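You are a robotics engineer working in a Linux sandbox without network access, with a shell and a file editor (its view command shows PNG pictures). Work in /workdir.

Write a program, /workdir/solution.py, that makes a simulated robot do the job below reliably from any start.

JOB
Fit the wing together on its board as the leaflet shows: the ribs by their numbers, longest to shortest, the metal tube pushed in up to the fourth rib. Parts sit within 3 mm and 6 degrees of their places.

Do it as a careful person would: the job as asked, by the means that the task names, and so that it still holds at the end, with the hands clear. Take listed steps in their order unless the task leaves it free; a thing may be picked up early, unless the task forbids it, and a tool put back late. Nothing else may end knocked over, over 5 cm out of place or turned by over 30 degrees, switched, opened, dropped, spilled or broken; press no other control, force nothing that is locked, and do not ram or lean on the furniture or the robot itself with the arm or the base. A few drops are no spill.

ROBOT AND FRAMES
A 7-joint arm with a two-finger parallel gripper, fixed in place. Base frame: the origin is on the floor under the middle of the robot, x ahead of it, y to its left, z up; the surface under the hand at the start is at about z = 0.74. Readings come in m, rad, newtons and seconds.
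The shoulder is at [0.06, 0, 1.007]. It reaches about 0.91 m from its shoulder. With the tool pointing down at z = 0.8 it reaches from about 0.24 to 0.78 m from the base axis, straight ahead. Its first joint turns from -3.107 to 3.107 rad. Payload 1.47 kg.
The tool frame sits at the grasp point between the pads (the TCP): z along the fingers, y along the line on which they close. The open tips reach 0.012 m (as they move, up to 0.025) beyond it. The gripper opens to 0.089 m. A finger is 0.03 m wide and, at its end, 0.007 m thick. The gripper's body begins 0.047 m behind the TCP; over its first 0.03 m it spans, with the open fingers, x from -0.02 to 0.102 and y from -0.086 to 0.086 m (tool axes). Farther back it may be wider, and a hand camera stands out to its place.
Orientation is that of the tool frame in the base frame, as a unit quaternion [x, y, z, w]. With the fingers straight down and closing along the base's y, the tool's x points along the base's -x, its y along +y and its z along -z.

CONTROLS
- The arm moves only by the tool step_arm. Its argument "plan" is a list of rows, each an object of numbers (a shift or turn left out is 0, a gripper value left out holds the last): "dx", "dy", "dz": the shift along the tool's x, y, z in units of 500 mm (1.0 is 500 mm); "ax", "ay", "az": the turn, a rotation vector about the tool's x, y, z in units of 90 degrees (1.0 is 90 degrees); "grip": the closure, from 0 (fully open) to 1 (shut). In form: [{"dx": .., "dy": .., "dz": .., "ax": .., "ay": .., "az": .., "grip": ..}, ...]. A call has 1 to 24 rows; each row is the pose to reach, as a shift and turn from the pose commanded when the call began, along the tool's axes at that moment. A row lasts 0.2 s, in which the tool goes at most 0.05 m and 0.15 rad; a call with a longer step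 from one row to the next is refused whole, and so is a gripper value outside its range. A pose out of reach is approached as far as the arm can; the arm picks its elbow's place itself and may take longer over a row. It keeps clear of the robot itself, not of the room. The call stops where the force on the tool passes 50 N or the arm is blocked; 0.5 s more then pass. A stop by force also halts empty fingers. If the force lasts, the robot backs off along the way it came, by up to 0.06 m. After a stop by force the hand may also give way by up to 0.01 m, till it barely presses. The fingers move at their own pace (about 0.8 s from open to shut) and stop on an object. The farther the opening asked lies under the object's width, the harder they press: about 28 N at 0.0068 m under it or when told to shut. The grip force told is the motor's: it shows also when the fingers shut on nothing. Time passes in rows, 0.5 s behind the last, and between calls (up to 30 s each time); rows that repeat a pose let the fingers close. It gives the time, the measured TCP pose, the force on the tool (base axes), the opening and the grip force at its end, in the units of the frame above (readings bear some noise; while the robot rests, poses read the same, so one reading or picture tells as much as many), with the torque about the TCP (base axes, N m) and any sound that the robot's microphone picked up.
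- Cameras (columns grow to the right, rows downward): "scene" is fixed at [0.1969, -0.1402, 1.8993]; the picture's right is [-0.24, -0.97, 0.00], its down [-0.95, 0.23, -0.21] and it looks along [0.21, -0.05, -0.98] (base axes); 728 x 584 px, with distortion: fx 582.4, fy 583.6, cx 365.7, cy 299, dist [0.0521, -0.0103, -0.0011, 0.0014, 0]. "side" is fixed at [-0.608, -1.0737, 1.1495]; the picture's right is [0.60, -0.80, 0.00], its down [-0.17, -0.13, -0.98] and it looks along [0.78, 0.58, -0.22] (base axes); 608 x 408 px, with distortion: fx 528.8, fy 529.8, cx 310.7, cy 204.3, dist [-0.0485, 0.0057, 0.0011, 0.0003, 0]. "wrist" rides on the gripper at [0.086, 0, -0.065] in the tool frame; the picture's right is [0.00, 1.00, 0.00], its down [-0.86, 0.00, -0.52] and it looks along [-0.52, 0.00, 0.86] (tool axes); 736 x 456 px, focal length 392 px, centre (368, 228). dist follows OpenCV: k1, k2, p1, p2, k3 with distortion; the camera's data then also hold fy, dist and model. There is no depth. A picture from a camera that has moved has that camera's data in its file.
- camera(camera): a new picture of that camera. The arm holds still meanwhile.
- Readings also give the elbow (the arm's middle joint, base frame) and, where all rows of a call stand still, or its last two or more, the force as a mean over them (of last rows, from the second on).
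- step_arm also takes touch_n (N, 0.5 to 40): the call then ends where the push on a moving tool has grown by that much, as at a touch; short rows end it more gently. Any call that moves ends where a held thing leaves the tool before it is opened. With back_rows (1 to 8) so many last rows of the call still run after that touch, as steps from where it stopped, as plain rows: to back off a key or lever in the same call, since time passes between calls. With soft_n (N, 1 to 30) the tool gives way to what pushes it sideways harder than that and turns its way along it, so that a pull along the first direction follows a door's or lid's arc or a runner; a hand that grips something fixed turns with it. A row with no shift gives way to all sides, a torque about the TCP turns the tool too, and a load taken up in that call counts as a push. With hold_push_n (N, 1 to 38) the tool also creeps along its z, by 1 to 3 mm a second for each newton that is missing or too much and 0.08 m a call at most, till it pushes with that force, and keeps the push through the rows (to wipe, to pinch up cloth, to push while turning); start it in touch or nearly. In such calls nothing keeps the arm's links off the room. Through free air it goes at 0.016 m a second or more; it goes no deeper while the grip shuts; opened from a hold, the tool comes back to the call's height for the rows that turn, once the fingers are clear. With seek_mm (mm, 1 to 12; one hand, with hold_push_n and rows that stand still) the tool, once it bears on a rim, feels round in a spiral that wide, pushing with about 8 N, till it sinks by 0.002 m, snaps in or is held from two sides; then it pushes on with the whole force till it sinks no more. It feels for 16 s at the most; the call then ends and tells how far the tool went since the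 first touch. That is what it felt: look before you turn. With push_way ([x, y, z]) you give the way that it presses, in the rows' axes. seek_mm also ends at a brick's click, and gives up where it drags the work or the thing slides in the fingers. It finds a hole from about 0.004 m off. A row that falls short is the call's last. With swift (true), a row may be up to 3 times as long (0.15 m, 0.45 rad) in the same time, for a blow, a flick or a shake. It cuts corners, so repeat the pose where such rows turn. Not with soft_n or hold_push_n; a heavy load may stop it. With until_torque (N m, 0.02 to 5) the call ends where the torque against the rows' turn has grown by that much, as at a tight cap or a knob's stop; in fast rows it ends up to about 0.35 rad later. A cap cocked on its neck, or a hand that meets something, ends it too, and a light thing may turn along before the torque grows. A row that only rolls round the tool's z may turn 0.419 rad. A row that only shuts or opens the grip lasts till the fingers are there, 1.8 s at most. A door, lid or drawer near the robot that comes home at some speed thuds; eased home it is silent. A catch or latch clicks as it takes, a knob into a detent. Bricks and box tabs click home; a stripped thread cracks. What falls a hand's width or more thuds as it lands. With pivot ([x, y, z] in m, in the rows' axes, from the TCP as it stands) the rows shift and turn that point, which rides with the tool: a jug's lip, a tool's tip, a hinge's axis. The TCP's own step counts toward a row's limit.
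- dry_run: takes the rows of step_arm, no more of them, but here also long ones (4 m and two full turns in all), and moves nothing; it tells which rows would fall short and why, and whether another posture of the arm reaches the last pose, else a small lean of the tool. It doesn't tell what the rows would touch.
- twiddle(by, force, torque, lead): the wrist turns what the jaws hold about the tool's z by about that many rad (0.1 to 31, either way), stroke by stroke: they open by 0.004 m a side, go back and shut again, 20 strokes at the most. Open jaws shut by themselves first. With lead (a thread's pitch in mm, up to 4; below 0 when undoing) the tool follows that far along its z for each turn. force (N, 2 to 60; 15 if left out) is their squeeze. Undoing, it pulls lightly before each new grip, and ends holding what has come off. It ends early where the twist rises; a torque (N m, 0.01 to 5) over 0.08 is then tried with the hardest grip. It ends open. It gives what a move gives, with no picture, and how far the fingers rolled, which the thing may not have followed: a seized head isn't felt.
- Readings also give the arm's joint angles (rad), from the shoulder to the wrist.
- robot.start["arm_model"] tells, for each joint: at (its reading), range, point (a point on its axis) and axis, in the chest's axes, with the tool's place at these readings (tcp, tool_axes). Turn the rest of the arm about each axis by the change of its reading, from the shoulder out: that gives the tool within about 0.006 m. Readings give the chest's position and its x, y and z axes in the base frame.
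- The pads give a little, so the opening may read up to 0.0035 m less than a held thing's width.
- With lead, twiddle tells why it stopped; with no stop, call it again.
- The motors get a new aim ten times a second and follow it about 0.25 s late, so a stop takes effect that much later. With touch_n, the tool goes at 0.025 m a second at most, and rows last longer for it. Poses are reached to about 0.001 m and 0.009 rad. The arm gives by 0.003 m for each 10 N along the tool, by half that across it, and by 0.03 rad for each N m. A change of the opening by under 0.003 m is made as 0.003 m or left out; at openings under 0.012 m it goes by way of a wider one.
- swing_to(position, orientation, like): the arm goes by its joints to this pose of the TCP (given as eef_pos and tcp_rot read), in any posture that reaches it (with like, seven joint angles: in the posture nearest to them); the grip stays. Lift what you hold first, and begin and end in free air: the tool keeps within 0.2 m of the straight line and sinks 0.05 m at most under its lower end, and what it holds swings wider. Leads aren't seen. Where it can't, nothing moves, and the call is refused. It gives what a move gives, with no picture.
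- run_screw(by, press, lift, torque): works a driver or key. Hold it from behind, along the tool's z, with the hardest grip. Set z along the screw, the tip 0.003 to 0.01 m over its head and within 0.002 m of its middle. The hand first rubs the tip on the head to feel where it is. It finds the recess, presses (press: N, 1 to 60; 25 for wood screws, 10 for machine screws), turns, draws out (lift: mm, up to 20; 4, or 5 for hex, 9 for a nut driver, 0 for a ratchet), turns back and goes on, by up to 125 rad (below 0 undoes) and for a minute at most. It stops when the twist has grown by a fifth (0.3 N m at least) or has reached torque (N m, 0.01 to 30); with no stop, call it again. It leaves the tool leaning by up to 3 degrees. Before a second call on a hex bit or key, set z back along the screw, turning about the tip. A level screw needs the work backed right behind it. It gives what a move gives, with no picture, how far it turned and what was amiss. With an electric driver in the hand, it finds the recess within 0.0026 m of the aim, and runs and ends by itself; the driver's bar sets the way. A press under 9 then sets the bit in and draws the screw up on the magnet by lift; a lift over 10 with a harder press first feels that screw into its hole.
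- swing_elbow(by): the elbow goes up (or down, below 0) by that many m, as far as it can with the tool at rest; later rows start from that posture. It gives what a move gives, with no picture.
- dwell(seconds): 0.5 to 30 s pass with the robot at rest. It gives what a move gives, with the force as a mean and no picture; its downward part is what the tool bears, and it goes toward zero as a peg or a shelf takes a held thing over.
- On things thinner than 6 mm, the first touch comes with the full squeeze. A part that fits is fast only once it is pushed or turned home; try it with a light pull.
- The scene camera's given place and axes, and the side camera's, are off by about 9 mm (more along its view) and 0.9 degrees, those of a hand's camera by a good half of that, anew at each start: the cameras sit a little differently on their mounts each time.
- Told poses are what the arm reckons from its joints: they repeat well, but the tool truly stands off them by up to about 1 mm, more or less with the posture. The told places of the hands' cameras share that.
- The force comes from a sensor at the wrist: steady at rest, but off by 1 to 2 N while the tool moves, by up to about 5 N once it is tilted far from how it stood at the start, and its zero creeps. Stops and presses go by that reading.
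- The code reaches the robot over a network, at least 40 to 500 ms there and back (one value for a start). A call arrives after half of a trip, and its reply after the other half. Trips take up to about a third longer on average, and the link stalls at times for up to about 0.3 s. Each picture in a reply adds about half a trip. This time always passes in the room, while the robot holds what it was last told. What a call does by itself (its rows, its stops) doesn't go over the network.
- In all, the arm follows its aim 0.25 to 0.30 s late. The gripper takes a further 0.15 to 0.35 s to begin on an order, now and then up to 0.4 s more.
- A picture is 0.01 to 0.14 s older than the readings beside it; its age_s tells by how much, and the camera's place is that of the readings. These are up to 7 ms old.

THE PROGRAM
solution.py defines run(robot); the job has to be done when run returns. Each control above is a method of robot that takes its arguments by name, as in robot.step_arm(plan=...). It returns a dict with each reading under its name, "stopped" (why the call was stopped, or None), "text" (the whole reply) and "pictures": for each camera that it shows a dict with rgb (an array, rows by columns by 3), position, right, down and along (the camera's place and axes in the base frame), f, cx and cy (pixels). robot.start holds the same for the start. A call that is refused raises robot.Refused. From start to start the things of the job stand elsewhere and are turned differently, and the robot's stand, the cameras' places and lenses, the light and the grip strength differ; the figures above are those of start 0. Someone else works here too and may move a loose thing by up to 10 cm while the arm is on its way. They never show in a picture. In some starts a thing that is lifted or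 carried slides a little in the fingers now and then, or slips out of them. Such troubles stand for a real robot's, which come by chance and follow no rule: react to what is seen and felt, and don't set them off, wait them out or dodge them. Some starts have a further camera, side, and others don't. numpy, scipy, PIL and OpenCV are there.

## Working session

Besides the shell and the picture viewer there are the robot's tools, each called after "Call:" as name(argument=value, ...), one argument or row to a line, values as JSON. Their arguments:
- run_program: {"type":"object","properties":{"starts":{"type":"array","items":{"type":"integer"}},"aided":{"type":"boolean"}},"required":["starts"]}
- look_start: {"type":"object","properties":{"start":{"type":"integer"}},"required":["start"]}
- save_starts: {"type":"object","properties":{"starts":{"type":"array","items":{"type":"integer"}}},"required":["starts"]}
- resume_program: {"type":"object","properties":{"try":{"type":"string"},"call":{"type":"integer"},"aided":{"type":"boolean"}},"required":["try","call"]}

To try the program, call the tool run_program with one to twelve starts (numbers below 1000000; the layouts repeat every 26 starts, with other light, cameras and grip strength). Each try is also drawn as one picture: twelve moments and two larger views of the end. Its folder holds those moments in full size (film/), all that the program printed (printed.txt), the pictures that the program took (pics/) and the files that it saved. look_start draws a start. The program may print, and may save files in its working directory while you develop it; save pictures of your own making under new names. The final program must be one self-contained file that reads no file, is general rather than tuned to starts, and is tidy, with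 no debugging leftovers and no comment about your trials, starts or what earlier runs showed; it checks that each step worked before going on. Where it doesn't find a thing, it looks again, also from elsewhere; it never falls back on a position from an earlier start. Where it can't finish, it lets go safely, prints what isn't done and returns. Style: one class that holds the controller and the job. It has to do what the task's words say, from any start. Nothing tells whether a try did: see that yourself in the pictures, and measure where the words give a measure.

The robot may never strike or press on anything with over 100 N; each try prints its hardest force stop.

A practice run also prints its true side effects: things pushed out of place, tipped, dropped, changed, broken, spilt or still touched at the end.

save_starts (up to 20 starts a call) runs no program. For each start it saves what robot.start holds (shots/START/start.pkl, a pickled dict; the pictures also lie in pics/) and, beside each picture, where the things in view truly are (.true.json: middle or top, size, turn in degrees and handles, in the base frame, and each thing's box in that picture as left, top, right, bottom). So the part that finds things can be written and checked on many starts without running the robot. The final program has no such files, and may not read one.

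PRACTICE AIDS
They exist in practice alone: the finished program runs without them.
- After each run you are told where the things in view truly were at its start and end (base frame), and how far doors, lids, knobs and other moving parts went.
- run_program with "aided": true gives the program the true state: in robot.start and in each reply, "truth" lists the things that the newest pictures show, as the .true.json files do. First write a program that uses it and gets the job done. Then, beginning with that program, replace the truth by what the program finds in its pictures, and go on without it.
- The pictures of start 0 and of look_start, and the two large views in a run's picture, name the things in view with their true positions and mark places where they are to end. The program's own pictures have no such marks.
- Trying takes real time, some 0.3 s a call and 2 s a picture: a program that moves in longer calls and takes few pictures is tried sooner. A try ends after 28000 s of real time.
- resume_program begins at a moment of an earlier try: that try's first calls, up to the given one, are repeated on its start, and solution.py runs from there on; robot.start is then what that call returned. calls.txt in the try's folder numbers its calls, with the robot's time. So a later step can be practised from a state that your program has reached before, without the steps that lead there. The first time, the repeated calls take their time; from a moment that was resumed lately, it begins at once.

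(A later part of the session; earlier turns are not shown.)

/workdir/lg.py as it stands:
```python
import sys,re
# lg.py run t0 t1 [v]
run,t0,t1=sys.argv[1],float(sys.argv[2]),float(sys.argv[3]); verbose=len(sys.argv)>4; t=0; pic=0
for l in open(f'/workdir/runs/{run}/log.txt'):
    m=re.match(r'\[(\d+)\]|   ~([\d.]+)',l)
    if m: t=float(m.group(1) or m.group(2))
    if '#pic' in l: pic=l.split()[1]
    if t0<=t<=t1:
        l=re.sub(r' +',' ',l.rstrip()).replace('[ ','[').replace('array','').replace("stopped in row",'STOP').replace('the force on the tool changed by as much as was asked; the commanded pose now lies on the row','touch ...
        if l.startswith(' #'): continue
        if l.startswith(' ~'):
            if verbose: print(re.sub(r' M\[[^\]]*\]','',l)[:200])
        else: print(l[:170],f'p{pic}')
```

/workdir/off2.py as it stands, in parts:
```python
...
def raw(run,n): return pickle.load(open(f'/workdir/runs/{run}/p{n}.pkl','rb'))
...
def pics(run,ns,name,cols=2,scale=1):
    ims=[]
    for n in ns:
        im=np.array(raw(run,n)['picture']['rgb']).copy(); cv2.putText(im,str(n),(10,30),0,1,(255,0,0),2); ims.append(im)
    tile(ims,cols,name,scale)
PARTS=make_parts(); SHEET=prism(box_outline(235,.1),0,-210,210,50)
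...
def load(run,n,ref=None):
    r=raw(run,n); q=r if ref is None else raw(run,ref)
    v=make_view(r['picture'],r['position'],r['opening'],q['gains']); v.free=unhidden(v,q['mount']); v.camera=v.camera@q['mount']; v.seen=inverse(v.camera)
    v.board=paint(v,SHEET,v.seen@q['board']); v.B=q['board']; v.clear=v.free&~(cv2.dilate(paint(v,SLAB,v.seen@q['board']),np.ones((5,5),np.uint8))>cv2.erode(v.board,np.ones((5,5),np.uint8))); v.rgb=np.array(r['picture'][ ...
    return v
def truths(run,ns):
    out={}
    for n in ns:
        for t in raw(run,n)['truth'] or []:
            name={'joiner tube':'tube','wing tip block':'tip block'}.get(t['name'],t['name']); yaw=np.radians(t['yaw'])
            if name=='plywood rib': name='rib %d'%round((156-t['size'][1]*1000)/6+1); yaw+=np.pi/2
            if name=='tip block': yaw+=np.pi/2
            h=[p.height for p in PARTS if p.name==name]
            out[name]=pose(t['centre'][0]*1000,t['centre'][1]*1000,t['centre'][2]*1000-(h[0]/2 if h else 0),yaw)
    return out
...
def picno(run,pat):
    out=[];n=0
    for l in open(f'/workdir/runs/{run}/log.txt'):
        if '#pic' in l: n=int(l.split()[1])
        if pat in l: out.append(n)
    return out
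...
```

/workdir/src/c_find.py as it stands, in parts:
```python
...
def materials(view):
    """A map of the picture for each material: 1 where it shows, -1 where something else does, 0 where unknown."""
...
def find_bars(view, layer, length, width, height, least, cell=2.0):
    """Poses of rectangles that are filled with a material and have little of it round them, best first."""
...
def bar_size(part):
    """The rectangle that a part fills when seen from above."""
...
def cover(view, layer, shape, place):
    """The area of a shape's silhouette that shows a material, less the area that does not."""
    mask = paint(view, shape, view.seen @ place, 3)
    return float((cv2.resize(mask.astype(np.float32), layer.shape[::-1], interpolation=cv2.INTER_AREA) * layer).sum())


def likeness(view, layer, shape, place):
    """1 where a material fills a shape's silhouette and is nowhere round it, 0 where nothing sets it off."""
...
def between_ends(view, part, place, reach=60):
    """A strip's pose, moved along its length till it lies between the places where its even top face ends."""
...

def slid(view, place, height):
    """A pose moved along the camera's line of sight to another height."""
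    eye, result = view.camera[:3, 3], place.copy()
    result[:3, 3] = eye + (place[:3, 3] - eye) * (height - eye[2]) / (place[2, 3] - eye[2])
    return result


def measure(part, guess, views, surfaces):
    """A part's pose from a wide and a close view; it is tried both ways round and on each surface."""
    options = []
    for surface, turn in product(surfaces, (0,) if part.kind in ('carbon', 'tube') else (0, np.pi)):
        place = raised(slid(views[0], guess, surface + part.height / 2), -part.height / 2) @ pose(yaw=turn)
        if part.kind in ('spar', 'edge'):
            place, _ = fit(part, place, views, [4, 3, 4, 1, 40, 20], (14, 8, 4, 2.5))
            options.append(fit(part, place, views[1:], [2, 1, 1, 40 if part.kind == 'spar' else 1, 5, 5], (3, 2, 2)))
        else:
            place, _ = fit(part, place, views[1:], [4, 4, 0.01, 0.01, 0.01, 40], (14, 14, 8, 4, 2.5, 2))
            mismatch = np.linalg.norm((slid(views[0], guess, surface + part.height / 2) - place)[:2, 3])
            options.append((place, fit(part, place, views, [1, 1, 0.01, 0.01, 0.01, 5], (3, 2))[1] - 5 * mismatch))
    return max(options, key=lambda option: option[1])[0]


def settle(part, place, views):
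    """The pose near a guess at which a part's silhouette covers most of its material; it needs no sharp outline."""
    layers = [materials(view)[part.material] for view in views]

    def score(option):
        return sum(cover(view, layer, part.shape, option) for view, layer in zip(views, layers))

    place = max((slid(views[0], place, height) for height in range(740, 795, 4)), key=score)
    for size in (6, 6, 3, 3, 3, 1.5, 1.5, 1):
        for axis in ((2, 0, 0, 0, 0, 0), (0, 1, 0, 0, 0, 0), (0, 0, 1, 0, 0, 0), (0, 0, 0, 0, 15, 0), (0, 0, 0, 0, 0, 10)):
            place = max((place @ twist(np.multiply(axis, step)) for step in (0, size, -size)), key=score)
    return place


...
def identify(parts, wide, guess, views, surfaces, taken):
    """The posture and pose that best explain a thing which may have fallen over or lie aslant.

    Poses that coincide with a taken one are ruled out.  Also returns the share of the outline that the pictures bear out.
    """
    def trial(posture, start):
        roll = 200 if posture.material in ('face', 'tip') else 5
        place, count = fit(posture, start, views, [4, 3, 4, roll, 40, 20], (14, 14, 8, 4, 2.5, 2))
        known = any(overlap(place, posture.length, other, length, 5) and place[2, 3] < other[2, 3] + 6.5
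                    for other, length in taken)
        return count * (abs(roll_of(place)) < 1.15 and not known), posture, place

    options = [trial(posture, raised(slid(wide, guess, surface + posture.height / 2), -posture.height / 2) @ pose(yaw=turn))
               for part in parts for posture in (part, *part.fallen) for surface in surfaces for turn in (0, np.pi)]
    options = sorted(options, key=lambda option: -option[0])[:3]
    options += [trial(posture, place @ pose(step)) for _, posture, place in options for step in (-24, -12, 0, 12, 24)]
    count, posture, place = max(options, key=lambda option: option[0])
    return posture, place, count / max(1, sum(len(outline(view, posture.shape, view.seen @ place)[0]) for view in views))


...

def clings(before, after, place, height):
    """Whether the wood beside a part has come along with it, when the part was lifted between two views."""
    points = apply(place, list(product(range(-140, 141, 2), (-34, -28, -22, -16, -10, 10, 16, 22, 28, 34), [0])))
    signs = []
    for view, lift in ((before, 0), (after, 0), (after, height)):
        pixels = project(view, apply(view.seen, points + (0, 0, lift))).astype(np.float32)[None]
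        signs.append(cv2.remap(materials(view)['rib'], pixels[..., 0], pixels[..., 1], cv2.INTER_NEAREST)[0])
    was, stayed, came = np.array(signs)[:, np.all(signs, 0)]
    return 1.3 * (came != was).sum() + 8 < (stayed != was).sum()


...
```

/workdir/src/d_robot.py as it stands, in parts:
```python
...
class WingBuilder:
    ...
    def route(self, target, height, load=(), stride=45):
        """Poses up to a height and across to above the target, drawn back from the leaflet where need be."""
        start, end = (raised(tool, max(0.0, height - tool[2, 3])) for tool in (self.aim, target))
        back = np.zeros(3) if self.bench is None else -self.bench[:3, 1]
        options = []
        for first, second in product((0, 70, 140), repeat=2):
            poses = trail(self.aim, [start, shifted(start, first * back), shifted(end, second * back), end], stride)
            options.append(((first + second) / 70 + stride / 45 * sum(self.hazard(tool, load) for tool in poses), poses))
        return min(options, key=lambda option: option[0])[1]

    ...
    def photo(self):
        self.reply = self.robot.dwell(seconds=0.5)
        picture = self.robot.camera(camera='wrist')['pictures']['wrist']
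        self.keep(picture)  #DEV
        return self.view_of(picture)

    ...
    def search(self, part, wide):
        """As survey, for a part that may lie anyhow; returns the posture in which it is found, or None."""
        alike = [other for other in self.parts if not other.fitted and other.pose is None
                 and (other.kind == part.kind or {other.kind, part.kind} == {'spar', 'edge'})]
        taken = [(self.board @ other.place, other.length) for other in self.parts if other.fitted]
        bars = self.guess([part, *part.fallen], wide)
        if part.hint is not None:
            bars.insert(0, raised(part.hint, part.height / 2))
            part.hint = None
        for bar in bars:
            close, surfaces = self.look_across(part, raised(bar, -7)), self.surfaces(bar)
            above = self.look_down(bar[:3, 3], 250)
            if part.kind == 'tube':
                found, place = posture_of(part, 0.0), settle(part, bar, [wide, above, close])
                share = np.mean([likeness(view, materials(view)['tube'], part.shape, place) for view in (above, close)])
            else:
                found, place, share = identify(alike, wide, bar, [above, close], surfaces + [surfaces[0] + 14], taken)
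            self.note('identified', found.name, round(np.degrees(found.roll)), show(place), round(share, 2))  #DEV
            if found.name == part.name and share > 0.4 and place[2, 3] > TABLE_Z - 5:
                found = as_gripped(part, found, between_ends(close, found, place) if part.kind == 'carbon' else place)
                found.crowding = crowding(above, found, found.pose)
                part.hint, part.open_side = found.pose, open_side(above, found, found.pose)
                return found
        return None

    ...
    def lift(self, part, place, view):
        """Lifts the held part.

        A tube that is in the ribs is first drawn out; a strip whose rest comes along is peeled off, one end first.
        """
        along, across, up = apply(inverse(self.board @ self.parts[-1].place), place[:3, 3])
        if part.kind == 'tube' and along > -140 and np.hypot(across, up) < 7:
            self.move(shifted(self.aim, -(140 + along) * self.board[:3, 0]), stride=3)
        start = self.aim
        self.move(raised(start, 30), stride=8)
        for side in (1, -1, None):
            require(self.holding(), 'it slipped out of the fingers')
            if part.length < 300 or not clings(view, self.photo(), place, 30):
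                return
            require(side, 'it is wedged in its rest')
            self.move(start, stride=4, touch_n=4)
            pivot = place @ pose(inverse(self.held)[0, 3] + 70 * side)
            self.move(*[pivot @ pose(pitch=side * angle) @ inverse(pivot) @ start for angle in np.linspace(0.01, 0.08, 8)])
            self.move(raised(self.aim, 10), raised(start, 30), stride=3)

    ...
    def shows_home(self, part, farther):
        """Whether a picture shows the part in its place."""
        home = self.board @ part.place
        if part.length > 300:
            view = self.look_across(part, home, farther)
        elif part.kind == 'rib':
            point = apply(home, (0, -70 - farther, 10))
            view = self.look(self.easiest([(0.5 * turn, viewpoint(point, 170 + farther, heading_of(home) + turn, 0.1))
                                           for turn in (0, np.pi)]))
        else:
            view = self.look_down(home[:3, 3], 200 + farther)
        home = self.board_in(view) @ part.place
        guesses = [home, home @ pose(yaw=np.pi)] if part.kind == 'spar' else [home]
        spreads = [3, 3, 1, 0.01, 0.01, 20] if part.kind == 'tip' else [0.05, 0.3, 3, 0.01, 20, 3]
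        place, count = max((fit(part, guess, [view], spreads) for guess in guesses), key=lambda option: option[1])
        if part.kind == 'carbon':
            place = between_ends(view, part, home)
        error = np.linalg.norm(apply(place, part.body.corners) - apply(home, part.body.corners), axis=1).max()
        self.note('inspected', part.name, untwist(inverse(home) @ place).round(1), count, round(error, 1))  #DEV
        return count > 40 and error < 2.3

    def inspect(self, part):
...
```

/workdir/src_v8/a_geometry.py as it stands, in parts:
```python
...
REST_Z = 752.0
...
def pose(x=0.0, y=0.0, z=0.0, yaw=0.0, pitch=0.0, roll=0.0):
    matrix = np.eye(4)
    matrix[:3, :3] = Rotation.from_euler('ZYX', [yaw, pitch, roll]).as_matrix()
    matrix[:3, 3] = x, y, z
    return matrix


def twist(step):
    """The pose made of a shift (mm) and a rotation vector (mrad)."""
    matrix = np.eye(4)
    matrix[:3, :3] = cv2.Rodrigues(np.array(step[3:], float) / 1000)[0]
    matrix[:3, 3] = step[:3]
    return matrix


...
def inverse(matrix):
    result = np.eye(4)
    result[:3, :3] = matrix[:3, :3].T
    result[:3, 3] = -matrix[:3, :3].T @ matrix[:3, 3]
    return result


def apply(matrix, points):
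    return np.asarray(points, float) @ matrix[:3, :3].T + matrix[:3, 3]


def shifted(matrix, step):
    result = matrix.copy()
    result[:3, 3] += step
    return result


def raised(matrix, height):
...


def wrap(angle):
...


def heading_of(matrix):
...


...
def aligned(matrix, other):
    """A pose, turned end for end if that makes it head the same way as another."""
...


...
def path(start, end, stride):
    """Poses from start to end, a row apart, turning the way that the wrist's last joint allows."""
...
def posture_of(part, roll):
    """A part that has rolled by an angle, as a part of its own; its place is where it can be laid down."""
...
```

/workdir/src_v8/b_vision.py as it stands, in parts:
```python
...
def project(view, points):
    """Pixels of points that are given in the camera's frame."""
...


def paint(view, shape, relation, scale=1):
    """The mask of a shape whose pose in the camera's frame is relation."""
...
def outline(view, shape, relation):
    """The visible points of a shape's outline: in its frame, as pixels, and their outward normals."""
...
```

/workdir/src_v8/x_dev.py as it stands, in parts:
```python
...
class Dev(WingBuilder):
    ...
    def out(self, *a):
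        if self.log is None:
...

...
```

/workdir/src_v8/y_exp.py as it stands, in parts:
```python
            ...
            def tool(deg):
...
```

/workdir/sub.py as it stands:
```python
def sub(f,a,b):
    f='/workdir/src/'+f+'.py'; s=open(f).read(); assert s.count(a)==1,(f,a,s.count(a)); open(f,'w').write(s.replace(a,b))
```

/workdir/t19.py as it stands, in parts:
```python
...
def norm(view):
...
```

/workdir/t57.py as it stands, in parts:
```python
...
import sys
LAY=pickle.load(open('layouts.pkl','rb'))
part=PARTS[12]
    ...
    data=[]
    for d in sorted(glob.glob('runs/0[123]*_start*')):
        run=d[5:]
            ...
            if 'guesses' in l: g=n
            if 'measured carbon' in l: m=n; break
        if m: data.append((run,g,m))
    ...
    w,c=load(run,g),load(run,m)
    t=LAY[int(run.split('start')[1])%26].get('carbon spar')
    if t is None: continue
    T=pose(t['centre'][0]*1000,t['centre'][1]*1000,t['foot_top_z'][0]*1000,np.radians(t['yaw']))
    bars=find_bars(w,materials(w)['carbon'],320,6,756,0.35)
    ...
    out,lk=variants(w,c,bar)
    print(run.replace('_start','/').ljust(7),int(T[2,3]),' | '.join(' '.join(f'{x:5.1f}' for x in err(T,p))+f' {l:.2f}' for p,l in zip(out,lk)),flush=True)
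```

```bash
cd /workdir && python - <<'E'
from sub import sub
sub('c_find', '''def settle(part, place, views):
    """The pose near a guess at which a part's silhouette covers most of its material; it needs no sharp outline."""
    layers = [materials(view)[part.material] for view in views]

    def score(option):
        return sum(cover(view, layer, part.shape, option) for view, layer in zip(views, layers))

    place = max((slid(views[0], place, height) for height in range(740, 795, 4)), key=score)
    for size in (6, 6, 3, 3, 3, 1.5, 1.5, 1):
        for axis in ((2, 0, 0, 0, 0, 0), (0, 1, 0, 0, 0, 0), (0, 0, 1, 0, 0, 0), (0, 0, 0, 0, 15, 0), (0, 0, 0, 0, 0, 10)):
            place = max((place @ twist(np.multiply(axis, step)) for step in (0, size, -size)), key=score)
    return place
''', '''def settle(part, guess, views, surfaces, strides):
    """The pose near a guess at which a part's silhouette covers most of its material; it needs no sharp outline."""
    layers = [materials(view)[part.material] for view in views]

    def score(option):
        return sum(cover(view, layer, part.shape, option) for view, layer in zip(views, layers))

    def refined(place):
        for size, stride in product((6, 6, 3, 3, 3, 1.5, 1.5, 1), np.diag(strides)[np.nonzero(strides)]):
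            place = max((place @ twist(step * stride) for step in (0, size, -size)), key=score)
        return place

    places = sorted((laid(views[0], part, guess, surface) for surface in surfaces), key=score)
    return max(map(refined, places[-2:]), key=score)
''')
sub('c_find', '''def slid(view, place, height):
    """A pose moved along the camera's line of sight to another height."""
    eye, result = view.camera[:3, 3], place.copy()
    result[:3, 3] = eye + (place[:3, 3] - eye) * (height - eye[2]) / (place[2, 3] - eye[2])
    return result
''', '''def laid(view, part, middle, surface):
    """The pose of a part on a surface, with its middle on the camera's line of sight through another pose."""
    sight = middle[:3, 3] - view.camera[:3, 3]
    return raised(shifted(middle, sight * (surface + part.height / 2 - middle[2, 3]) / sight[2]), -part.height / 2)
''')
sub('c_find', '''    options = []
    for surface, turn in product(surfaces, (0,) if part.kind in ('carbon', 'tube') else (0, np.pi)):
        place = raised(slid(views[0], guess, surface + part.height / 2), -part.height / 2) @ pose(yaw=turn)
''', '''    if part.kind == 'carbon':
        return between_ends(views[1], part, settle(part, guess, views, surfaces, [0.7, 0.4, 0, 0, 0, 3]), 14)
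    options = []
    for surface, turn in product(surfaces, (0,) if part.kind == 'tube' else (0, np.pi)):
        place = start = laid(views[0], part, guess, surface) @ pose(yaw=turn)
''')
sub('c_find', '''np.linalg.norm((slid(views[0], guess, surface + part.height / 2) - place)[:2, 3])''', '''np.linalg.norm((start - place)[:2, 3])''')
sub('c_find', '''trial(posture, raised(slid(wide, guess, surface + posture.height / 2), -posture.height / 2) @ pose(yaw=turn))''', '''trial(posture, laid(wide, posture, guess, surface) @ pose(yaw=turn))''')
sub('d_robot', '''                found, place = posture_of(part, 0.0), settle(part, bar, [wide, above, close])
''', '''                found = posture_of(part, 0.0)
                place = settle(part, bar, [wide, above, close], range(740, 795, 4), [2, 1, 1, 0, 15, 10])
''')
E
grep -n "slid(" src/[a-d]*.py; cat > t58.py <<'E'
from off2 import *
import sys
LAY=pickle.load(open('layouts.pkl','rb'))
kind=sys.argv[2]
part=PARTS[{'carbon':12,'tube':14}[kind]]
data=[]
for d in sorted(glob.glob('runs/0[123]*_start*')):
    run=d[5:]
    if not os.path.exists(d+'/log.txt') or run<'017': continue
    g=[];n=0;m=None
    for l in open(d+'/log.txt'):
        if '#pic' in l: n=int(l.split()[1])
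        if 'guesses' in l: g=n
        if 'measured '+kind in l: m=n; break
    if m: data.append((run,g,m))
def err(T,p):
    p=aligned(p,T); e=apply(inverse(T),p[:3,3]); return np.r_[e,np.degrees(wrap(heading_of(p)-heading_of(T)))]
for run,g,m in data[int(sys.argv[1])::2]:
    w,c=load(run,g),load(run,m)
    t=LAY[int(run.split('start')[1])%26].get({'carbon':'carbon spar','tube':'joiner tube'}[kind])
    if t is None: continue
    T=pose(t['centre'][0]*1000,t['centre'][1]*1000,t['foot_top_z'][0]*1000,np.radians(t['yaw']))
    bars=find_bars(w,materials(w)[kind],*bar_size(part),756,0.35)
    if not bars: print(run,'none'); continue
    bar=min(bars,key=lambda b:np.linalg.norm((b-T)[:2,3]))
    t0=time.time(); out=[measure(part,bar,[w,c],[752,740])]; t0=time.time()-t0
    if kind=='tube': out.append(settle(part,bar,[w,c],[752,740],[0.7,0.4,0,0,0,5]))
    print(run.replace('_start','/').ljust(7),int(T[2,3]),' | '.join(' '.join(f'{x:5.1f}' for x in err(T,p))+f' {likeness(c,materials(c)[kind],part.shape,p):.2f}' for p in out),round(t0,1),flush=True)
E
(python t58.py 0 carbon > o0.txt & python t58.py 1 carbon > o1.txt; wait); cat o0.txt o1.txt | sort | awk '{if ($3>1.2||$3<-1.2||$4>1.5||$4<-1.5||$5!=0||$7<0.66) print}';echo;  (python t58.py 0 tube > o0.txt & python t58.py 1 tube > o1.txt; wait); cat o0.txt o1.txt | sort
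```

```text
017/17  752  -1.7  -1.4   0.0   0.0 0.81 0.9
017/51  752  -8.5  -8.9 -12.0   0.0 0.72 0.7
020/74  752  -1.3   0.9   0.0  -0.5 0.65 0.7
025/31  752   0.5   2.8   0.0  -0.5 0.72 1.1
026/13  752  -1.0   2.1   0.0  -0.3 0.74 1.0
032/70  752   1.8   1.0   0.0   0.4 0.81 0.7

017/14  751   1.5  -0.4   1.0   0.5 0.75 |   0.7   0.4   1.0   0.4 0.80 0.1
017/15  751  -0.7   0.5   1.0  -0.3 0.71 |  -0.1  -0.3   1.0   0.0 0.75 0.1
017/17  751  -2.9  -1.7   1.0   0.4 0.72 |  -1.5  -0.5   1.0  -0.1 0.77 0.1
017/18  751   0.6   1.3   1.0   0.1 0.70 |   0.6  -0.4   1.0   0.3 0.74 0.1
017/19  751   0.5  -0.6   1.0   0.2 0.73 |   0.6   0.4   1.0   0.0 0.79 0.1
017/20  751  -0.1   1.7   1.0  -0.2 0.74 |  -0.1   0.2   1.0   0.0 0.73 0.1
017/21  751  -0.4   0.9   1.0  -0.5 0.71 |  -0.5  -0.3   1.0  -0.3 0.76 0.1
017/23  751  -0.8  -0.0   1.0  -0.6 0.70 |  -0.7  -0.7   1.0  -0.1 0.71 0.1
017/24  751  -0.4   2.4   1.0  -0.1 0.64 |   0.3   0.8   1.0   0.1 0.68 0.1
017/51  751   0.6   0.4   1.0  -0.0 0.77 |   2.2  -0.4   1.0   0.1 0.75 0.1
020/26  751  -0.9  -0.7   1.0   0.8 0.72 |   0.5   0.6   1.0   0.4 0.80 0.1
020/27  751   0.4   1.2   1.0  -0.2 0.83 |   0.1   0.5   1.0  -0.1 0.84 0.1
020/28  751  -0.3   0.7   1.0  -0.8 0.70 |   0.2  -0.3   1.0   0.0 0.73 0.1
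020/29  751  -1.1   0.4   1.0   0.3 0.71 |  -0.4  -0.4   1.0   0.4 0.72 0.1
020/44  751   1.8  -0.6   1.0   1.8 0.70 |  -0.0  -1.0   1.0   0.0 0.72 0.1
020/58  751   0.9   0.3   1.0   1.9 0.71 |  -0.1   0.5   1.0  -0.0 0.76 0.1
020/59  751   0.1  -2.1   1.0   0.5 0.74 |   0.5  -0.7   1.0   0.0 0.77 0.1
020/74  751  -1.3   1.6   1.0  -0.9 0.72 |  -0.2   0.6   1.0  -0.1 0.81 0.1
020/75  751  -0.4   0.7   1.0  -0.8 0.70 |  -0.3  -0.1   1.0  -0.1 0.74 0.1
020/76  751  -0.2   0.8   1.0  -1.0 0.74 |   0.2   0.7   1.0   0.3 0.76 0.1
025/31  751  -1.0   4.1   1.0  -1.1 0.64 |   0.3   2.8   1.0  -0.4 0.72 0.1
025/34  751  -0.3   1.0   1.0  -0.2 0.57 |   0.3  -0.0   1.0   0.4 0.60 0.1
025/35  751  -1.6  -1.2   1.0   0.0 0.78 |  -0.1  -0.2   1.0  -0.3 0.80 0.1
025/36  751  -0.0  -1.3   1.0   0.5 0.72 |   0.3  -0.5   1.0   0.0 0.80 0.1
025/37  751   0.7   0.9   1.0   2.0 0.72 |   0.3   0.6   1.0   0.6 0.75 0.1
025/38  751  -0.2   0.0   1.0   2.0 0.67 |   0.5   0.6   1.0   0.1 0.77 0.1
025/39  751  -0.7  -1.4   1.0   0.9 0.61 |  -0.3  -0.3   1.0  -0.4 0.56 0.1
025/57  751   0.4   1.3   1.0  -1.3 0.76 |   0.4   2.1   1.0  -0.4 0.85 0.1
025/62  751   1.2   0.6   1.0   1.0 0.75 |   0.6   0.3   1.0   0.0 0.80 0.1
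026/12  751   0.5  -9.5   1.0   0.1 0.65 |   1.3 -11.1   1.0   0.7 0.74 0.1
026/13  751   0.8   1.2   1.0  -0.2 0.77 |  -0.6   0.7   1.0  -0.7 0.80 0.1
026/3   751  -0.1  -0.7   1.0   0.2 0.85 |   0.1  -1.0   1.0   0.0 0.87 0.1
026/4   751   0.3  -0.2   1.0  -1.5 0.60 |   0.4   0.5   1.0   0.6 0.65 0.1
026/6   751   0.7   1.0   1.0   1.8 0.72 |  -0.0   1.2   1.0   0.3 0.77 0.1
026/8   751  -1.1   0.9   1.0  -0.2 0.52 |  -0.1  -0.5   1.0   0.6 0.55 0.1
030/1   751   1.1  -0.4   1.0  -2.4 0.65 |   0.7  -0.0   1.0  -0.1 0.77 0.1
030/11  751  -0.1  -0.2   1.0   0.8 0.75 |   0.4   1.1   1.0   0.3 0.83 0.1
030/2   751  -0.3  -0.0   1.0  -0.7 0.58 |  -0.2  -0.7   1.0  -0.1 0.60 0.1
030/43  751  -0.8   0.9   1.0  -1.3 0.76 |   0.1   0.7   1.0   0.6 0.80 0.1
030/45  751   1.9   0.8   1.0   1.5 0.74 |   1.0   0.7   1.0   0.3 0.78 0.1
030/46  751  -1.4  -1.2   1.0  -0.3 0.75 |  -0.0  -0.1   1.0  -0.1 0.78 0.1
030/9   751  -0.4  -1.0   1.0   0.3 0.76 |  -0.1  -0.4   1.0   0.0 0.79 0.1
031/50  751   0.6   2.8   1.0   0.4 0.75 |   0.1   1.0   1.0   0.0 0.77 0.1
031/52  751  -0.9  -1.8   1.0   0.8 0.73 |   0.3  -0.4   1.0   0.4 0.83 0.1
031/53  751   2.1   1.4   1.0  -1.9 0.61 |   1.2   0.7   1.0   0.0 0.73 0.1
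031/55  751  -1.6   1.9   1.0   0.7 0.77 |  -0.5   1.0   1.0   0.4 0.79 0.1
031/56  751  -0.7   0.8   1.0  -0.5 0.65 |  -0.6   0.3   1.0   0.6 0.74 0.1
031/60  751   0.3  -1.1   1.0  -1.4 0.52 |   0.4  -0.2   1.0   0.4 0.55 0.1
031/61  751   0.1   1.8   1.0  -0.2 0.72 |  -1.5  -0.2   1.0   0.0 0.75 0.1
031/64  751  -0.9  -0.3   1.0   0.3 0.73 |  -1.4   0.7   1.0   0.1 0.83 0.1
031/65  751  -1.4  -0.8   1.0   0.8 0.63 |  -1.0  -0.6   1.0  -0.4 0.60 0.1
031/66  751   1.4   0.4   1.0   2.0 0.73 |   0.5   0.7   1.0   0.0 0.73 0.1
032/69  751  -0.6   0.7   1.0   1.7 0.72 |  -1.3   1.0   1.0  -0.4 0.78 0.0
032/70  751   1.1   1.8   1.0  -1.1 0.67 |   1.8   1.3   1.0   0.3 0.69 0.1
032/71  751   0.4   1.9   1.0  -1.4 0.77 |   1.2   1.4   1.0   0.0 0.81 0.1
032/72  751  -1.4  -1.3   1.0   0.2 0.78 |  -0.3  -0.5   1.0  -0.3 0.82 0.1
032/79  751  -0.7   1.7   1.0   0.1 0.82 |   0.4   1.0   1.0   0.0 0.82 0.0
032/80  751   0.1  -1.3   1.0  -1.6 0.76 |  -1.5  -0.2   1.0   0.0 0.80 0.0
032/82  751  -0.9   1.3   1.0   0.0 0.71 |  -0.4   0.0   1.0   0.4 0.73 0.0
```

```bash
cd /workdir && python - <<'E'
from sub import sub
sub('c_find', '''    if part.kind == 'carbon':
        return between_ends(views[1], part, settle(part, guess, views, surfaces, [0.7, 0.4, 0, 0, 0, 3]), 14)
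    options = []
    for surface, turn in product(surfaces, (0,) if part.kind == 'tube' else (0, np.pi)):
''', '''    if part.kind in ('carbon', 'tube'):
        place = settle(part, guess, views, surfaces, [0.7, 0.4, 0, 0, 0, 4])
        return between_ends(views[1], part, place, 14) if part.kind == 'carbon' else place
    options = []
    for surface, turn in product(surfaces, (0, np.pi)):
''')
sub('d_robot', "{'edge': 0.72, 'carbon': 0.4}", "{'edge': 0.72, 'tube': 0.42}")
E
grep -l clings t*.py; cat $(grep -l clings t*.py | tail -1)
```

```text
(no output)
```

```bash
cd /workdir && cat > t59.py <<'E'
from off2 import *
import re,sys
def clings2(part, before, after, place, height):
    points = apply(place, list(product(range(-140, 141, 2), (-34, -28, -22, -16, -10, 10, 16, 22, 28, 34), [0])))
    signs = []
    for view, lift, own in ((before, 0, 0), (after, 0, height), (after, height, height)):
        wood = materials(view)['rib']
        wood[cv2.dilate(paint(view, part.shape, view.seen @ raised(place, own)), np.ones((13, 13), np.uint8)) > 0] = 0
        pixels = project(view, apply(view.seen, points + (0, 0, lift))).astype(np.float32)[None]
        signs.append(cv2.remap(wood, pixels[..., 0], pixels[..., 1], cv2.INTER_NEAREST)[0])
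    was, stayed, came = np.array(signs)[:, np.all(signs, 0)]
    return int((came != was).sum()), int((stayed != was).sum())
rows=[]
for d in sorted(glob.glob('runs/0[23]*_start*'))[int(sys.argv[1])::2]:
    run=d[5:]
    if not os.path.exists(d+'/log.txt') or run<'025': continue
    L=open(d+'/log.txt').read().split('\n'); n=0; part=None; seen=0
    for i,l in enumerate(L):
        if '=====' in l: part=[p for p in PARTS if p.name==l.split('===== ')[1]][0]
        if '#pic' in l: n=int(l.split()[1])
        if '] hover' in l and part.length>300 and seen<8:
            k=0
            for m in L[i+1:]:
                if m.startswith('['): break
                k+='#pic' in m
            end=m
            if k==0: continue
            r=raw(run,n); q=raw(run,n+1)
            place=[p for nm,p,f in r['parts'] if nm==part.name][0]
            if place is None or q['held'] is None: continue
            seen+=1
            b,a=load(run,n),load(run,n+1)
            place=raised(a.tool@q['held'],-30)
            old=clings(b,a,place,30); c,s=clings2(part,b,a,place,30); new=1.3*c+8<s
            print(run,n,part.name,int(place[2,3]),old,new,c,s,flush=True)
E
(python t59.py 0 > o0.txt & python t59.py 1 > o1.txt; wait); cat o0.txt o1.txt | wc -l; cat o0.txt o1.txt | sort | awk '/True/ || $NF>$(NF-1)'
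```

```text
344
025_start42 17 rear spar 752 True True 19 84
025_start62 105 carbon spar 772 False False 3 4
025_start62 112 carbon spar 772 False False 2 3
025_start62 91 carbon spar 772 False False 2 3
026_start4 34 trailing edge 769 True False 0 0
032_start68 17 rear spar 752 True True 16 95
032_start68 36 trailing edge 768 True False 15 3
032_start68 43 trailing edge 768 True False 12 11
032_start68 50 trailing edge 767 True False 12 3
032_start68 57 trailing edge 768 True False 11 6
032_start70 79 trailing edge 764 True False 0 0
032_start72 64 trailing edge 759 True False 1 0
032_start73 31 leading edge 738 True False 0 0
032_start73 38 leading edge 737 True False 0 0
032_start73 49 leading edge 739 True False 0 0
032_start73 56 leading edge 738 True False 0 0
032_start73 67 leading edge 739 True False 0 0
032_start73 86 leading edge 739 True False 0 0
```

```bash
cd /workdir && python - <<'E'
from sub import sub
sub('c_find', '''def clings(before, after, place, height):''', '''def clings(part, before, after, place, height):''')
sub('c_find', '''    for view, lift in ((before, 0), (after, 0), (after, height)):
''', '''    for view, lift, own in ((before, 0, 0), (after, 0, height), (after, height, height)):
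        itself = cv2.dilate(paint(view, part.shape, view.seen @ raised(place, own)), np.ones((13, 13), np.uint8))
''')
sub('c_find', '''        signs.append(cv2.remap(materials(view)['rib'], pixels[..., 0], pixels[..., 1], cv2.INTER_NEAREST)[0])''',
 '''        signs.append(cv2.remap(materials(view)['rib'] * (itself == 0), pixels[..., 0], pixels[..., 1], cv2.INTER_NEAREST)[0])''')
sub('d_robot', '''            if part.length < 300 or not clings(view, self.photo(), place, 30):''', '''            if part.length < 300 or abs(place[2, 3] - REST_Z) > 6 or not clings(part, view, self.photo(), place, 30):''')
E
grep -B4 "did not get round" runs/032_start73/log.txt | grep -v "#pic" | sed 's/  */ /g; s/ M\[[^]]*\]//' | cut -c1-130 | head -60;  grep "\] grip" runs/032_start73/log.txt | sed 's/  */ /g' | tail -14; python lg.py 032_start80 150 250 v | grep -A9 "\] grip" | cut -c1-140
```

```text
[397] hover [ 0. 0.2 -0. 0. 0. -1.1] 214
 ~399.4 at [ 785. -152.6 792.4] h-114 e[-0.6 -0.9 -1.1 -2.2 3.9 0.3] F[0.4, -1.0, -0.3] o17.6 g0.0 
 ~401.8 at [ 785. -152.6 764.4] h-114 e[-0.4 -1.5 -2.8 -2.7 1.2 0.6] F[-1.0, -0.7, 3.3] o17.6 g0.6 {'touch_n': 5} 
[402] TROUBLE leading edge the fingers did not get round it
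--
[578] hover [ 0. 0.2 -0. 0. 0. -0. ] 163
 ~579.2 at [ 803.6 -108.6 792.5] h-114 e[ 0.2 -0.2 -0.6 -7.2 -0.4 1.8] F[-0.4, -0.9, -1.4] o14.0 g0.0 
 ~581.6 at [ 803.6 -108.6 764.5] h-114 e[-0.3 -1.6 -2.9 -1.5 -1.7 0.9] F[0.1, -0.9, 2.1] o14.0 g0.1 {'touch_n': 5} 
[582] TROUBLE leading edge the fingers did not get round it
--
[684] hover [ 0. 0.3 -0. 0. -0. -1.8] 150
 ~685.8 at [ 794.1 -131.7 791.9] h66 e[ 0.5 -0.5 -0.2 2.7 1.2 -4. ] F[0.1, -0.7, -0.8] o14.4 g0.1 
 ~688.1 at [ 794.1 -131.7 763.9] h66 e[ 0.3 1.9 -3.3 -0. 1.8 -3.9] F[-0.5, -0.8, 3.0] o14.4 g0.1 {'touch_n': 5} 
[688] TROUBLE leading edge the fingers did not get round it
--
[726] hover [-0. 0.1 -0. 0. 0. -0.4] 162
 ~726.9 at [816.7 -80.4 792.4] h-114 e[-0.4 -0.8 -0.5 -3.2 -2.9 2. ] F[-0.2, -0.9, -0.5] o14.0 g0.0 
 ~729.2 at [816.7 -80.4 764.4] h-114 e[-0.5 -1.9 -2.9 0.1 -0.7 1.7] F[-0.4, -0.4, 2.6] o14.0 g0.1 {'touch_n': 5} 
[729] TROUBLE leading edge the fingers did not get round it
--
[765] hover [-0. -0. -0. 0. 0. -1.5] 178
 ~766.5 at [824.5 -62.4 794.8] h69 e[-0.2 0.6 -0.3 2.8 0.8 -4.2] F[-0.2, -1.2, -0.4] o14.4 g0.1 
 ~769.0 at [824.5 -62.4 766.8] h69 e[ 0.8 1. -3. -0.2 1.2 -2.7] F[0.6, -1.1, 0.4] o14.4 g0.1 {'touch_n': 5} stopped in row 7: the 
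[769] TROUBLE leading edge the fingers did not get round it
--
[866] hover [ 0. 0.3 -0. 0. -0. -1.2] 189
 ~868.4 at [835.3 -41.1 794.6] h69 e[ 0.1 0.9 -1.8 0.4 0.1 3.6] F[0.2, -1.0, 0.0] o14.0 g0.0 
 ~871.1 at [835.3 -41.1 766.6] h69 e[ 0.3 1.9 -2.6 0.4 0.1 3.6] F[0.9, -1.0, 0.5] o14.0 g0.0 {'touch_n': 5} stopped in row 8: the 
[871] TROUBLE leading edge the fingers did not get round it
--
[906] hover [ 0. 0. -0. 0. -0. -1.5] 154
 ~908.6 at [846. -16.4 796.4] h73 e[-0.1 0.2 -1.1 1.1 4.3 -0.2] F[0.5, -1.5, 0.0] o14.4 g0.0 
 ~910.9 at [846. -16.4 768.4] h73 e[ 0.8 1.7 -2.6 -0.5 3.2 -0.7] F[-0.2, -1.3, 2.7] o14.4 g0.0 {'touch_n': 5} 
[911] TROUBLE leading edge the fingers did not get round it
--
[945] hover [ 0. -0.2 -0. 0. -0. -1.4] 171
 ~947.5 at [856. 6.6 796.2] h73 e[-0. 1.4 -1.2 -0.3 -1.6 1.4] F[0.5, -1.4, 0.0] o14.0 g0.1 
 ~950.1 at [856. 6.6 768.2] h73 e[ 0.9 1.6 -2.9 -0.3 -1.6 1.4] F[0.2, -1.4, 0.9] o14.0 g0.0 {'touch_n': 5} stopped in row 8: the f
[950] TROUBLE leading edge the fingers did not get round it
[252] grip 3.7 [103. 0. 25.3] ypr[ 0. 0. 180.] [ 784.5 -151.6 764.9] ypr[-114.5 0. -168.5] 9.0
[321] grip 3.63 [103. -0. 25.3] ypr[180. 0. 180.] [ 783.5 -151.6 764.6] ypr[ 65.3 0. 168.5] 9.0
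[386] grip 3.73 [103. 0. 25.3] ypr[ 0. 0. 180.] [ 784.9 -152.6 764.5] ypr[-114.2 0. -168.5] 9.0
[429] grip 4.01 [80. 0. 25.3] ypr[ 0. 0. 180.] [ 794.2 -131.5 765.2] ypr[-114.2 0. -168.5] 9.0
[501] grip 4.12 [84.2 -0. 27.5] ypr[180. -9.7 180. ] [ 794. -135.8 767.3] ypr[ 67.9 -9.5 168.4] 9.0
[566] grip 4.12 [55. 0. 25.3] ypr[ 0. 0. 180.] [ 803.4 -108.6 764.5] ypr[-113.7 -0. -162.8] 9.0
[609] grip 4.13 [84.2 -0. 27.5] ypr[180. -9.7 180. ] [ 793.9 -136.2 767.6] ypr[ 68.2 -9.5 168.4] 9.0
[674] grip 4.15 [80. -0. 25.3] ypr[180. 0. 180.] [ 793.9 -131.7 763.9] ypr[ 66.2 0. 162.8] 9.0
[713] grip 4.46 [24. 0. 25.3] ypr[ 0. 0. 180.] [816.5 -80.4 764.4] ypr[-113.8 0. -162.8] 9.0
[755] grip 4.68 [ 4.2 -0. 27.5] ypr[180. -9.7 180. ] [824.5 -62.4 766.8] ypr[ 69.1 -9.3 162.6] 9.0
[794] grip 5.38 [-19.8 -0. 27.5] ypr[180. -9.7 180. ] [834.2 -40.2 767.3] ypr[ 69.1 -9.3 162.6] 9.0
[857] grip 5.46 [-19.8 -0. 27.5] ypr[180. -9.7 180. ] [834.9 -40.9 766.6] ypr[ 69.5 -9.3 162.6] 9.0
[897] grip 6.41 [-46.5 -0. 29. ] ypr[180. -20.1 180. ] [845.9 -16.4 768.4] ypr[ 72.8 -19.1 161.8] 9.0
[936] grip 7.46 [-71.5 -0. 29. ] ypr[180. -20.1 180. ] [856. 6.6 768.2] ypr[ 72.8 -19.1 161.8] 9.0
[153] grip 0.0 [-0. -0. 25.3] ypr[180. 0. 180.] [701.7 8.1 764.7] ypr[44.5 0. 180. ] 9.0 p23
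 ~156.7 at [699.3 5.8 865. ] h44 e[-0.4 -0.2 0.5 1.5 -3.7 0.9] F[-0.4, 0.8, 0.3] o17.7 g0.1
 ~157.7 at [699.3 5.8 865. ] h44 e[-0.2 0.1 0. -0.3 -4.5 -0.9] F[-0.6, 0.3, -0.4] o17.7 g0.1 swing
 ~159.2 at [699.3 5.8 825.4] h44 e[0.5 0.5 -0.9 1.5 -3.7 -0.9] F[-0.5, 0.3, -0.1] o17.7 g0.0
[160] hover [-0. -0.4 -0. -0. -0. -1.1] 115 p24
 ~161.2 at [701.4 8.4 792.7] h44 e[1.4 1.5 -4.1 -0. 0. -2. ] F[0.0, 0.0, 0.7] o17.7 g0.0
 ~164.1 at [701.4 8.4 764.7] h44 e[0.2 0.5 -0.5 1.5 -3.7 -2. ] F[-0.6, 0.1, -0.2] o17.7 g0.1 {5}
 ~165.5 at [701.4 8.4 764.7] h44 e[0.2 0.5 -0.5 1.5 -3.7 -2. ] F[-0.5, 0.2, -0.2] o0.0 g20.2
[166] TROUBLE leading edge the fingers did not get round it p24
 ~166.6 at [701.4 8.4 764.7] h44 e[0.2 0.5 -0.5 1.5 -3.7 -2. ] F[-0.6, 0.3, -0.3] o12.0 g0.0
--
[192] grip 0.38 [55. 0. 25.3] ypr[0. 0. 180.] [737.7 -26.8 766. ] ypr[-135.5 0. -180. ] 9.0 p27
 ~199.2 at [740.1 -24.4 865. ] h-135 e[0. -0.1 0.3 -3.4 2.9 -0.7] F[-0.5, 0.3, -0.1] o14.1 g0.1
 ~200.3 at [740.1 -24.4 865. ] h-135 e[-0.2 0.3 -0.2 -1.8 -0.8 0. ] F[-0.3, 0.3, -0.1] o14.1 g0.1 swing
 ~201.9 at [740.1 -24.4 826.7] h-135 e[-0.8 -0.8 -1.7 -1.8 -0.8 0. ] F[-0.4, 0.2, -0.1] o14.1 g0.0
[203] hover [0. 0.1 -0. -0. 0. -0.9] 199 p28
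 ~203.9 at [737.7 -26.8 794. ] h-136 e[-0.4 0.1 -0.9 -4.5 0.3 -0.8] F[-0.5, 0.6, -0.5] o14.1 g0.1
 ~206.8 at [737.7 -26.8 766. ] h-136 e[0.2 -0.2 -0.7 -1.9 -0.8 -0.8] F[-0.4, 0.4, -0.1] o14.1 g0.0 {5}
 ~208.0 at [737.7 -26.8 766. ] h-136 e[0.1 0.2 0.3 -1.9 -0.8 -0.8] F[-0.5, 0.2, 0.1] o8.7 g27.9
 ~209.4 at [737.7 -26.8 796. ] h-136 e[0.2 -0. -0.2 -1.9 -0.8 -0.8] F[-0.4, 0.2, 0.0] o8.7 g28.3
 ~215.0 at [463.7 392.6 809. ] h-47 e[-0.3 -0.2 -0. 3.7 -0.8 1.5] F[-0.4, 0.4, 0.0] o8.7 g28.0
```

```bash
cd /workdir && python - <<'E'
from sub import sub
sub('d_robot', '''< (7 if part.place[2, 3] < 0 else 3)''', '''< (7 if part.place[2, 3] < 0 else 3 + 10 * abs(tool[2, 1]))''')
E
grep -n "DROPPED" runs/032_start81/log.txt; python lg.py 032_start81 400 1110 | grep -v "guesses\|=====" | cut -c1-170
```

```text
318:[420] DROPPED rib 5 0.56
[401] board [-0.06 0.14 0.07 -0.04 0.04 0.17] 316 p47
[401] inspected rib 4 [0. -0.1 0.3 -0. 4.7 1.6] 120 0.7 p47
[401] grip 0.75 [-10.2 0. 33.7] ypr[0. -9.7 180. ] [152.4 693.3 777.7] ypr[21.7 -9.7 180. ] 4.0 p47
[409] hover [-0.5 0.3 0.7 -0. 0. -4. ] 68 p48
[420] DROPPED rib 5 0.56 p48
[420] TROUBLE rib 5 dropped on purpose p48
[445] identified rib 5 90 [230.2 578.1 740.3] ypr[31.4 -0.1 0.6] 0.98 p51
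[445] grip 3.22 [-65.4 5.9 23.9] ypr[0. 0. 180.] [171.3 549. 764.2] ypr[31.4 0. 180. ] 11.5 p51
[454] hover [-0.3 -0.1 -0.2 0. -0. -0.9] 180 p52
[464] board [-0.15 -0.2 0.18 -0.05 -0.09 0.66] 151 p53
[464] in hand [0.19 1.3 -0. -0. 0. 0.58] 16 p53
[469] lowered [-0.1 0.1 1.9 -1.4 3.2 1.8] p53
[472] TROUBLE rib 5 it had fallen over and is laid down again p53
[498] identified rib 5 0 [383.4 352.1 757.3] ypr[-140.8 12.5 -0.4] 0.27 p56
[516] identified rib 5 0 [555.9 255.6 748.4] ypr[44.2 -0.9 0.1] 0.4 p58
[529] identified rib 5 50 [597.5 150.9 735.7] ypr[140.4 2. -45.7] 0.46 p60
[529] grip 4.66 [-1.4 0. 33.5] ypr[0. 0. 180.] [593.6 145.6 763.7] ypr[140.4 2. 180. ] 5.7 p60
[538] hover [2.5 0.2 -0.4 -0. -0. 5.2] 46 p61
[541] TROUBLE rib 5 the fingers did not get round it p61
[566] identified rib 5 0 [584.9 154.4 730.7] ypr[140.1 10.8 0. ] 0.36 p64
[582] identified rib 5 0 [590.8 247. 723.4] ypr[50.1 4.5 0. ] 0.35 p66
[596] identified rib 5 0 [585.9 153.3 730.2] ypr[140.2 11.1 0.2] 0.36 p68
[609] identified rib 5 0 [667.7 246.7 732. ] ypr[-40. 5.3 -0.1] 0.29 p70
[681] identified rib 5 0 [583.6 238.1 734.5] ypr[-129.9 6.4 0.2] 0.32 p79
[695] identified rib 5 0 [597.3 157.8 745.1] ypr[140.2 10. -0. ] 0.28 p81
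[710] identified rib 5 -50 [374.5 497.2 771.2] ypr[-46.9 -0.1 8.9] 0.5 p83
[710] grip 8.91 [-5.6 -0.2 26.2] ypr[0. -9.7 180. ] [369.5 500.2 797.2] ypr[-46.9 -9.7 180. ] 19.9 p83
[719] hover [-1. 1.3 0. 0. 0. -2. ] 71 p84
[726] TROUBLE rib 5 the fingers did not get round it p84
[750] identified rib 5 50 [383.7 497.5 768. ] ypr[131.9 3.7 -27.7] 0.45 p87
[750] grip 11.92 [-61.3 1.5 30.7] ypr[0. -28.6 180. ] [420.8 451. 799.4] ypr[128.9 -24.8 -173.7] 9.5 p87
[757] hover [-1.6 -1. 1.8 0. 0. -26. ] 45 p88
[762] TROUBLE rib 5 the fingers did not get round it p88
[786] identified rib 5 -50 [369.5 514.1 773. ] ypr[-48.2 -0. 9.7] 0.47 p91
[786] grip 6.49 [-73.9 -4.5 27.5] ypr[0. -20.1 180. ] [315.7 565.3 800.4] ypr[-48.2 -20.1 180. ] 11.4 p91
[794] hover [0.6 1.3 -0.7 0. 0. -0.9] 71 p92
[800] TROUBLE rib 5 the fingers did not get round it p92
[822] identified rib 5 90 [365.5 516.3 762.4] ypr[131.8 0.5 32.9] 0.42 p95
[822] grip 19.38 [-69.6 4.9 32.5] ypr[0. -9.7 180. ] [408.9 462. 789.1] ypr[131.8 -9.3 180. ] 11.8 p95
[830] hover [-1.1 -0.1 -2.1 0. -0. -5. ] 89 p96
[833] TROUBLE rib 5 the fingers did not get round it p96
[857] identified rib 5 90 [365.7 515.1 764.1] ypr[131.6 0.1 36.5] 0.43 p99
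[857] grip 21.8 [-53.4 2.6 32. ] ypr[0. -28.6 180. ] [400.1 474.2 789.2] ypr[131.6 -28.6 180. ] 15.9 p99
[866] hover [0.1 -0.1 -1.3 0. 0. -2.1] 83 p100
[869] TROUBLE rib 5 the fingers did not get round it p100
[892] identified rib 5 -90 [364.6 514.3 762.8] ypr[-48.6 0.2 -42.9] 0.46 p103
[892] grip 20.01 [-80.5 -4.3 33.9] ypr[0. -37.2 180. ] [309.3 572.7 789.1] ypr[-48.6 -37. 180. ] 11.1 p103
[903] hover [-0.1 -0. 0.1 -0. 0. 0.5] 76 p104
[909] TROUBLE rib 5 the fingers did not get round it p104
[935] identified rib 5 -90 [383.3 493. 763.2] ypr[-48.4 -0.1 -44.1] 0.44 p107
[935] grip 19.96 [-69.6 -4.2 34.3] ypr[0. -9.7 180. ] [336.7 544.8 789.8] ypr[-47.4 -9.8 174.2] 11.0 p107
[945] hover [1.7 0. 0.1 0. -0. -2. ] 83 p108
[948] TROUBLE rib 5 the fingers did not get round it p108
[972] identified rib 5 -90 [385.6 489.8 762.5] ypr[-48.5 0. -44.8] 0.45 p111
[972] grip 24.64 [-69.6 -4.2 34.4] ypr[0. -9.7 180. ] [339.3 541.8 789.3] ypr[-47.5 -9.7 174.2] 11.0 p111
[982] hover [0.1 0.5 1.2 0. -0. 1.1] 86 p112
[989] TROUBLE rib 5 it slipped out of the fingers p112
[1012] identified rib 5 -90 [385.7 487.2 762.5] ypr[-48.2 0.2 -46.5] 0.45 p115
[1012] grip 25.42 [-53.6 -2.7 31.9] ypr[0. -9.7 180. ] [350.9 527.9 786.6] ypr[-47.2 -9.5 174.2] 13.4 p115
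[1022] hover [0.9 0.6 1.9 0. -0. 2.1] 78 p116
[1025] TROUBLE rib 5 the fingers did not get round it p116
[1049] identified rib 5 -90 [386.9 486.7 762.9] ypr[-48.3 0.4 -44. ] 0.43 p119
[1049] grip 24.85 [-77.3 -4.2 34.2] ypr[0. -28.6 180. ] [335.1 543.9 790.1] ypr[-45.2 -28.1 173.5] 11.0 p119
[1058] hover [-0. 0.2 0.7 0. -0. 1.8] 80 p120
[1064] TROUBLE rib 5 it slipped out of the fingers p120
[1089] identified rib 5 90 [363.5 513.2 762.7] ypr[132. -0. 36.4] 0.45 p123
[1089] grip 25.45 [-29.4 0.9 29.5] ypr[0. -28.6 180. ] [383.4 491.5 785.2] ypr[132. -28.7 180. ] 19.2 p123
[1098] hover [1. -0.3 -2. 0. 0. 0.6] 86 p124
[1102] TROUBLE rib 5 the fingers did not get round it p124
```

```bash
cd /workdir && python - <<'E'
from off2 import *
pics('032_start81',[51,53,54,55,56,83],'a',2,1)
E
```

```text
(no output)
```

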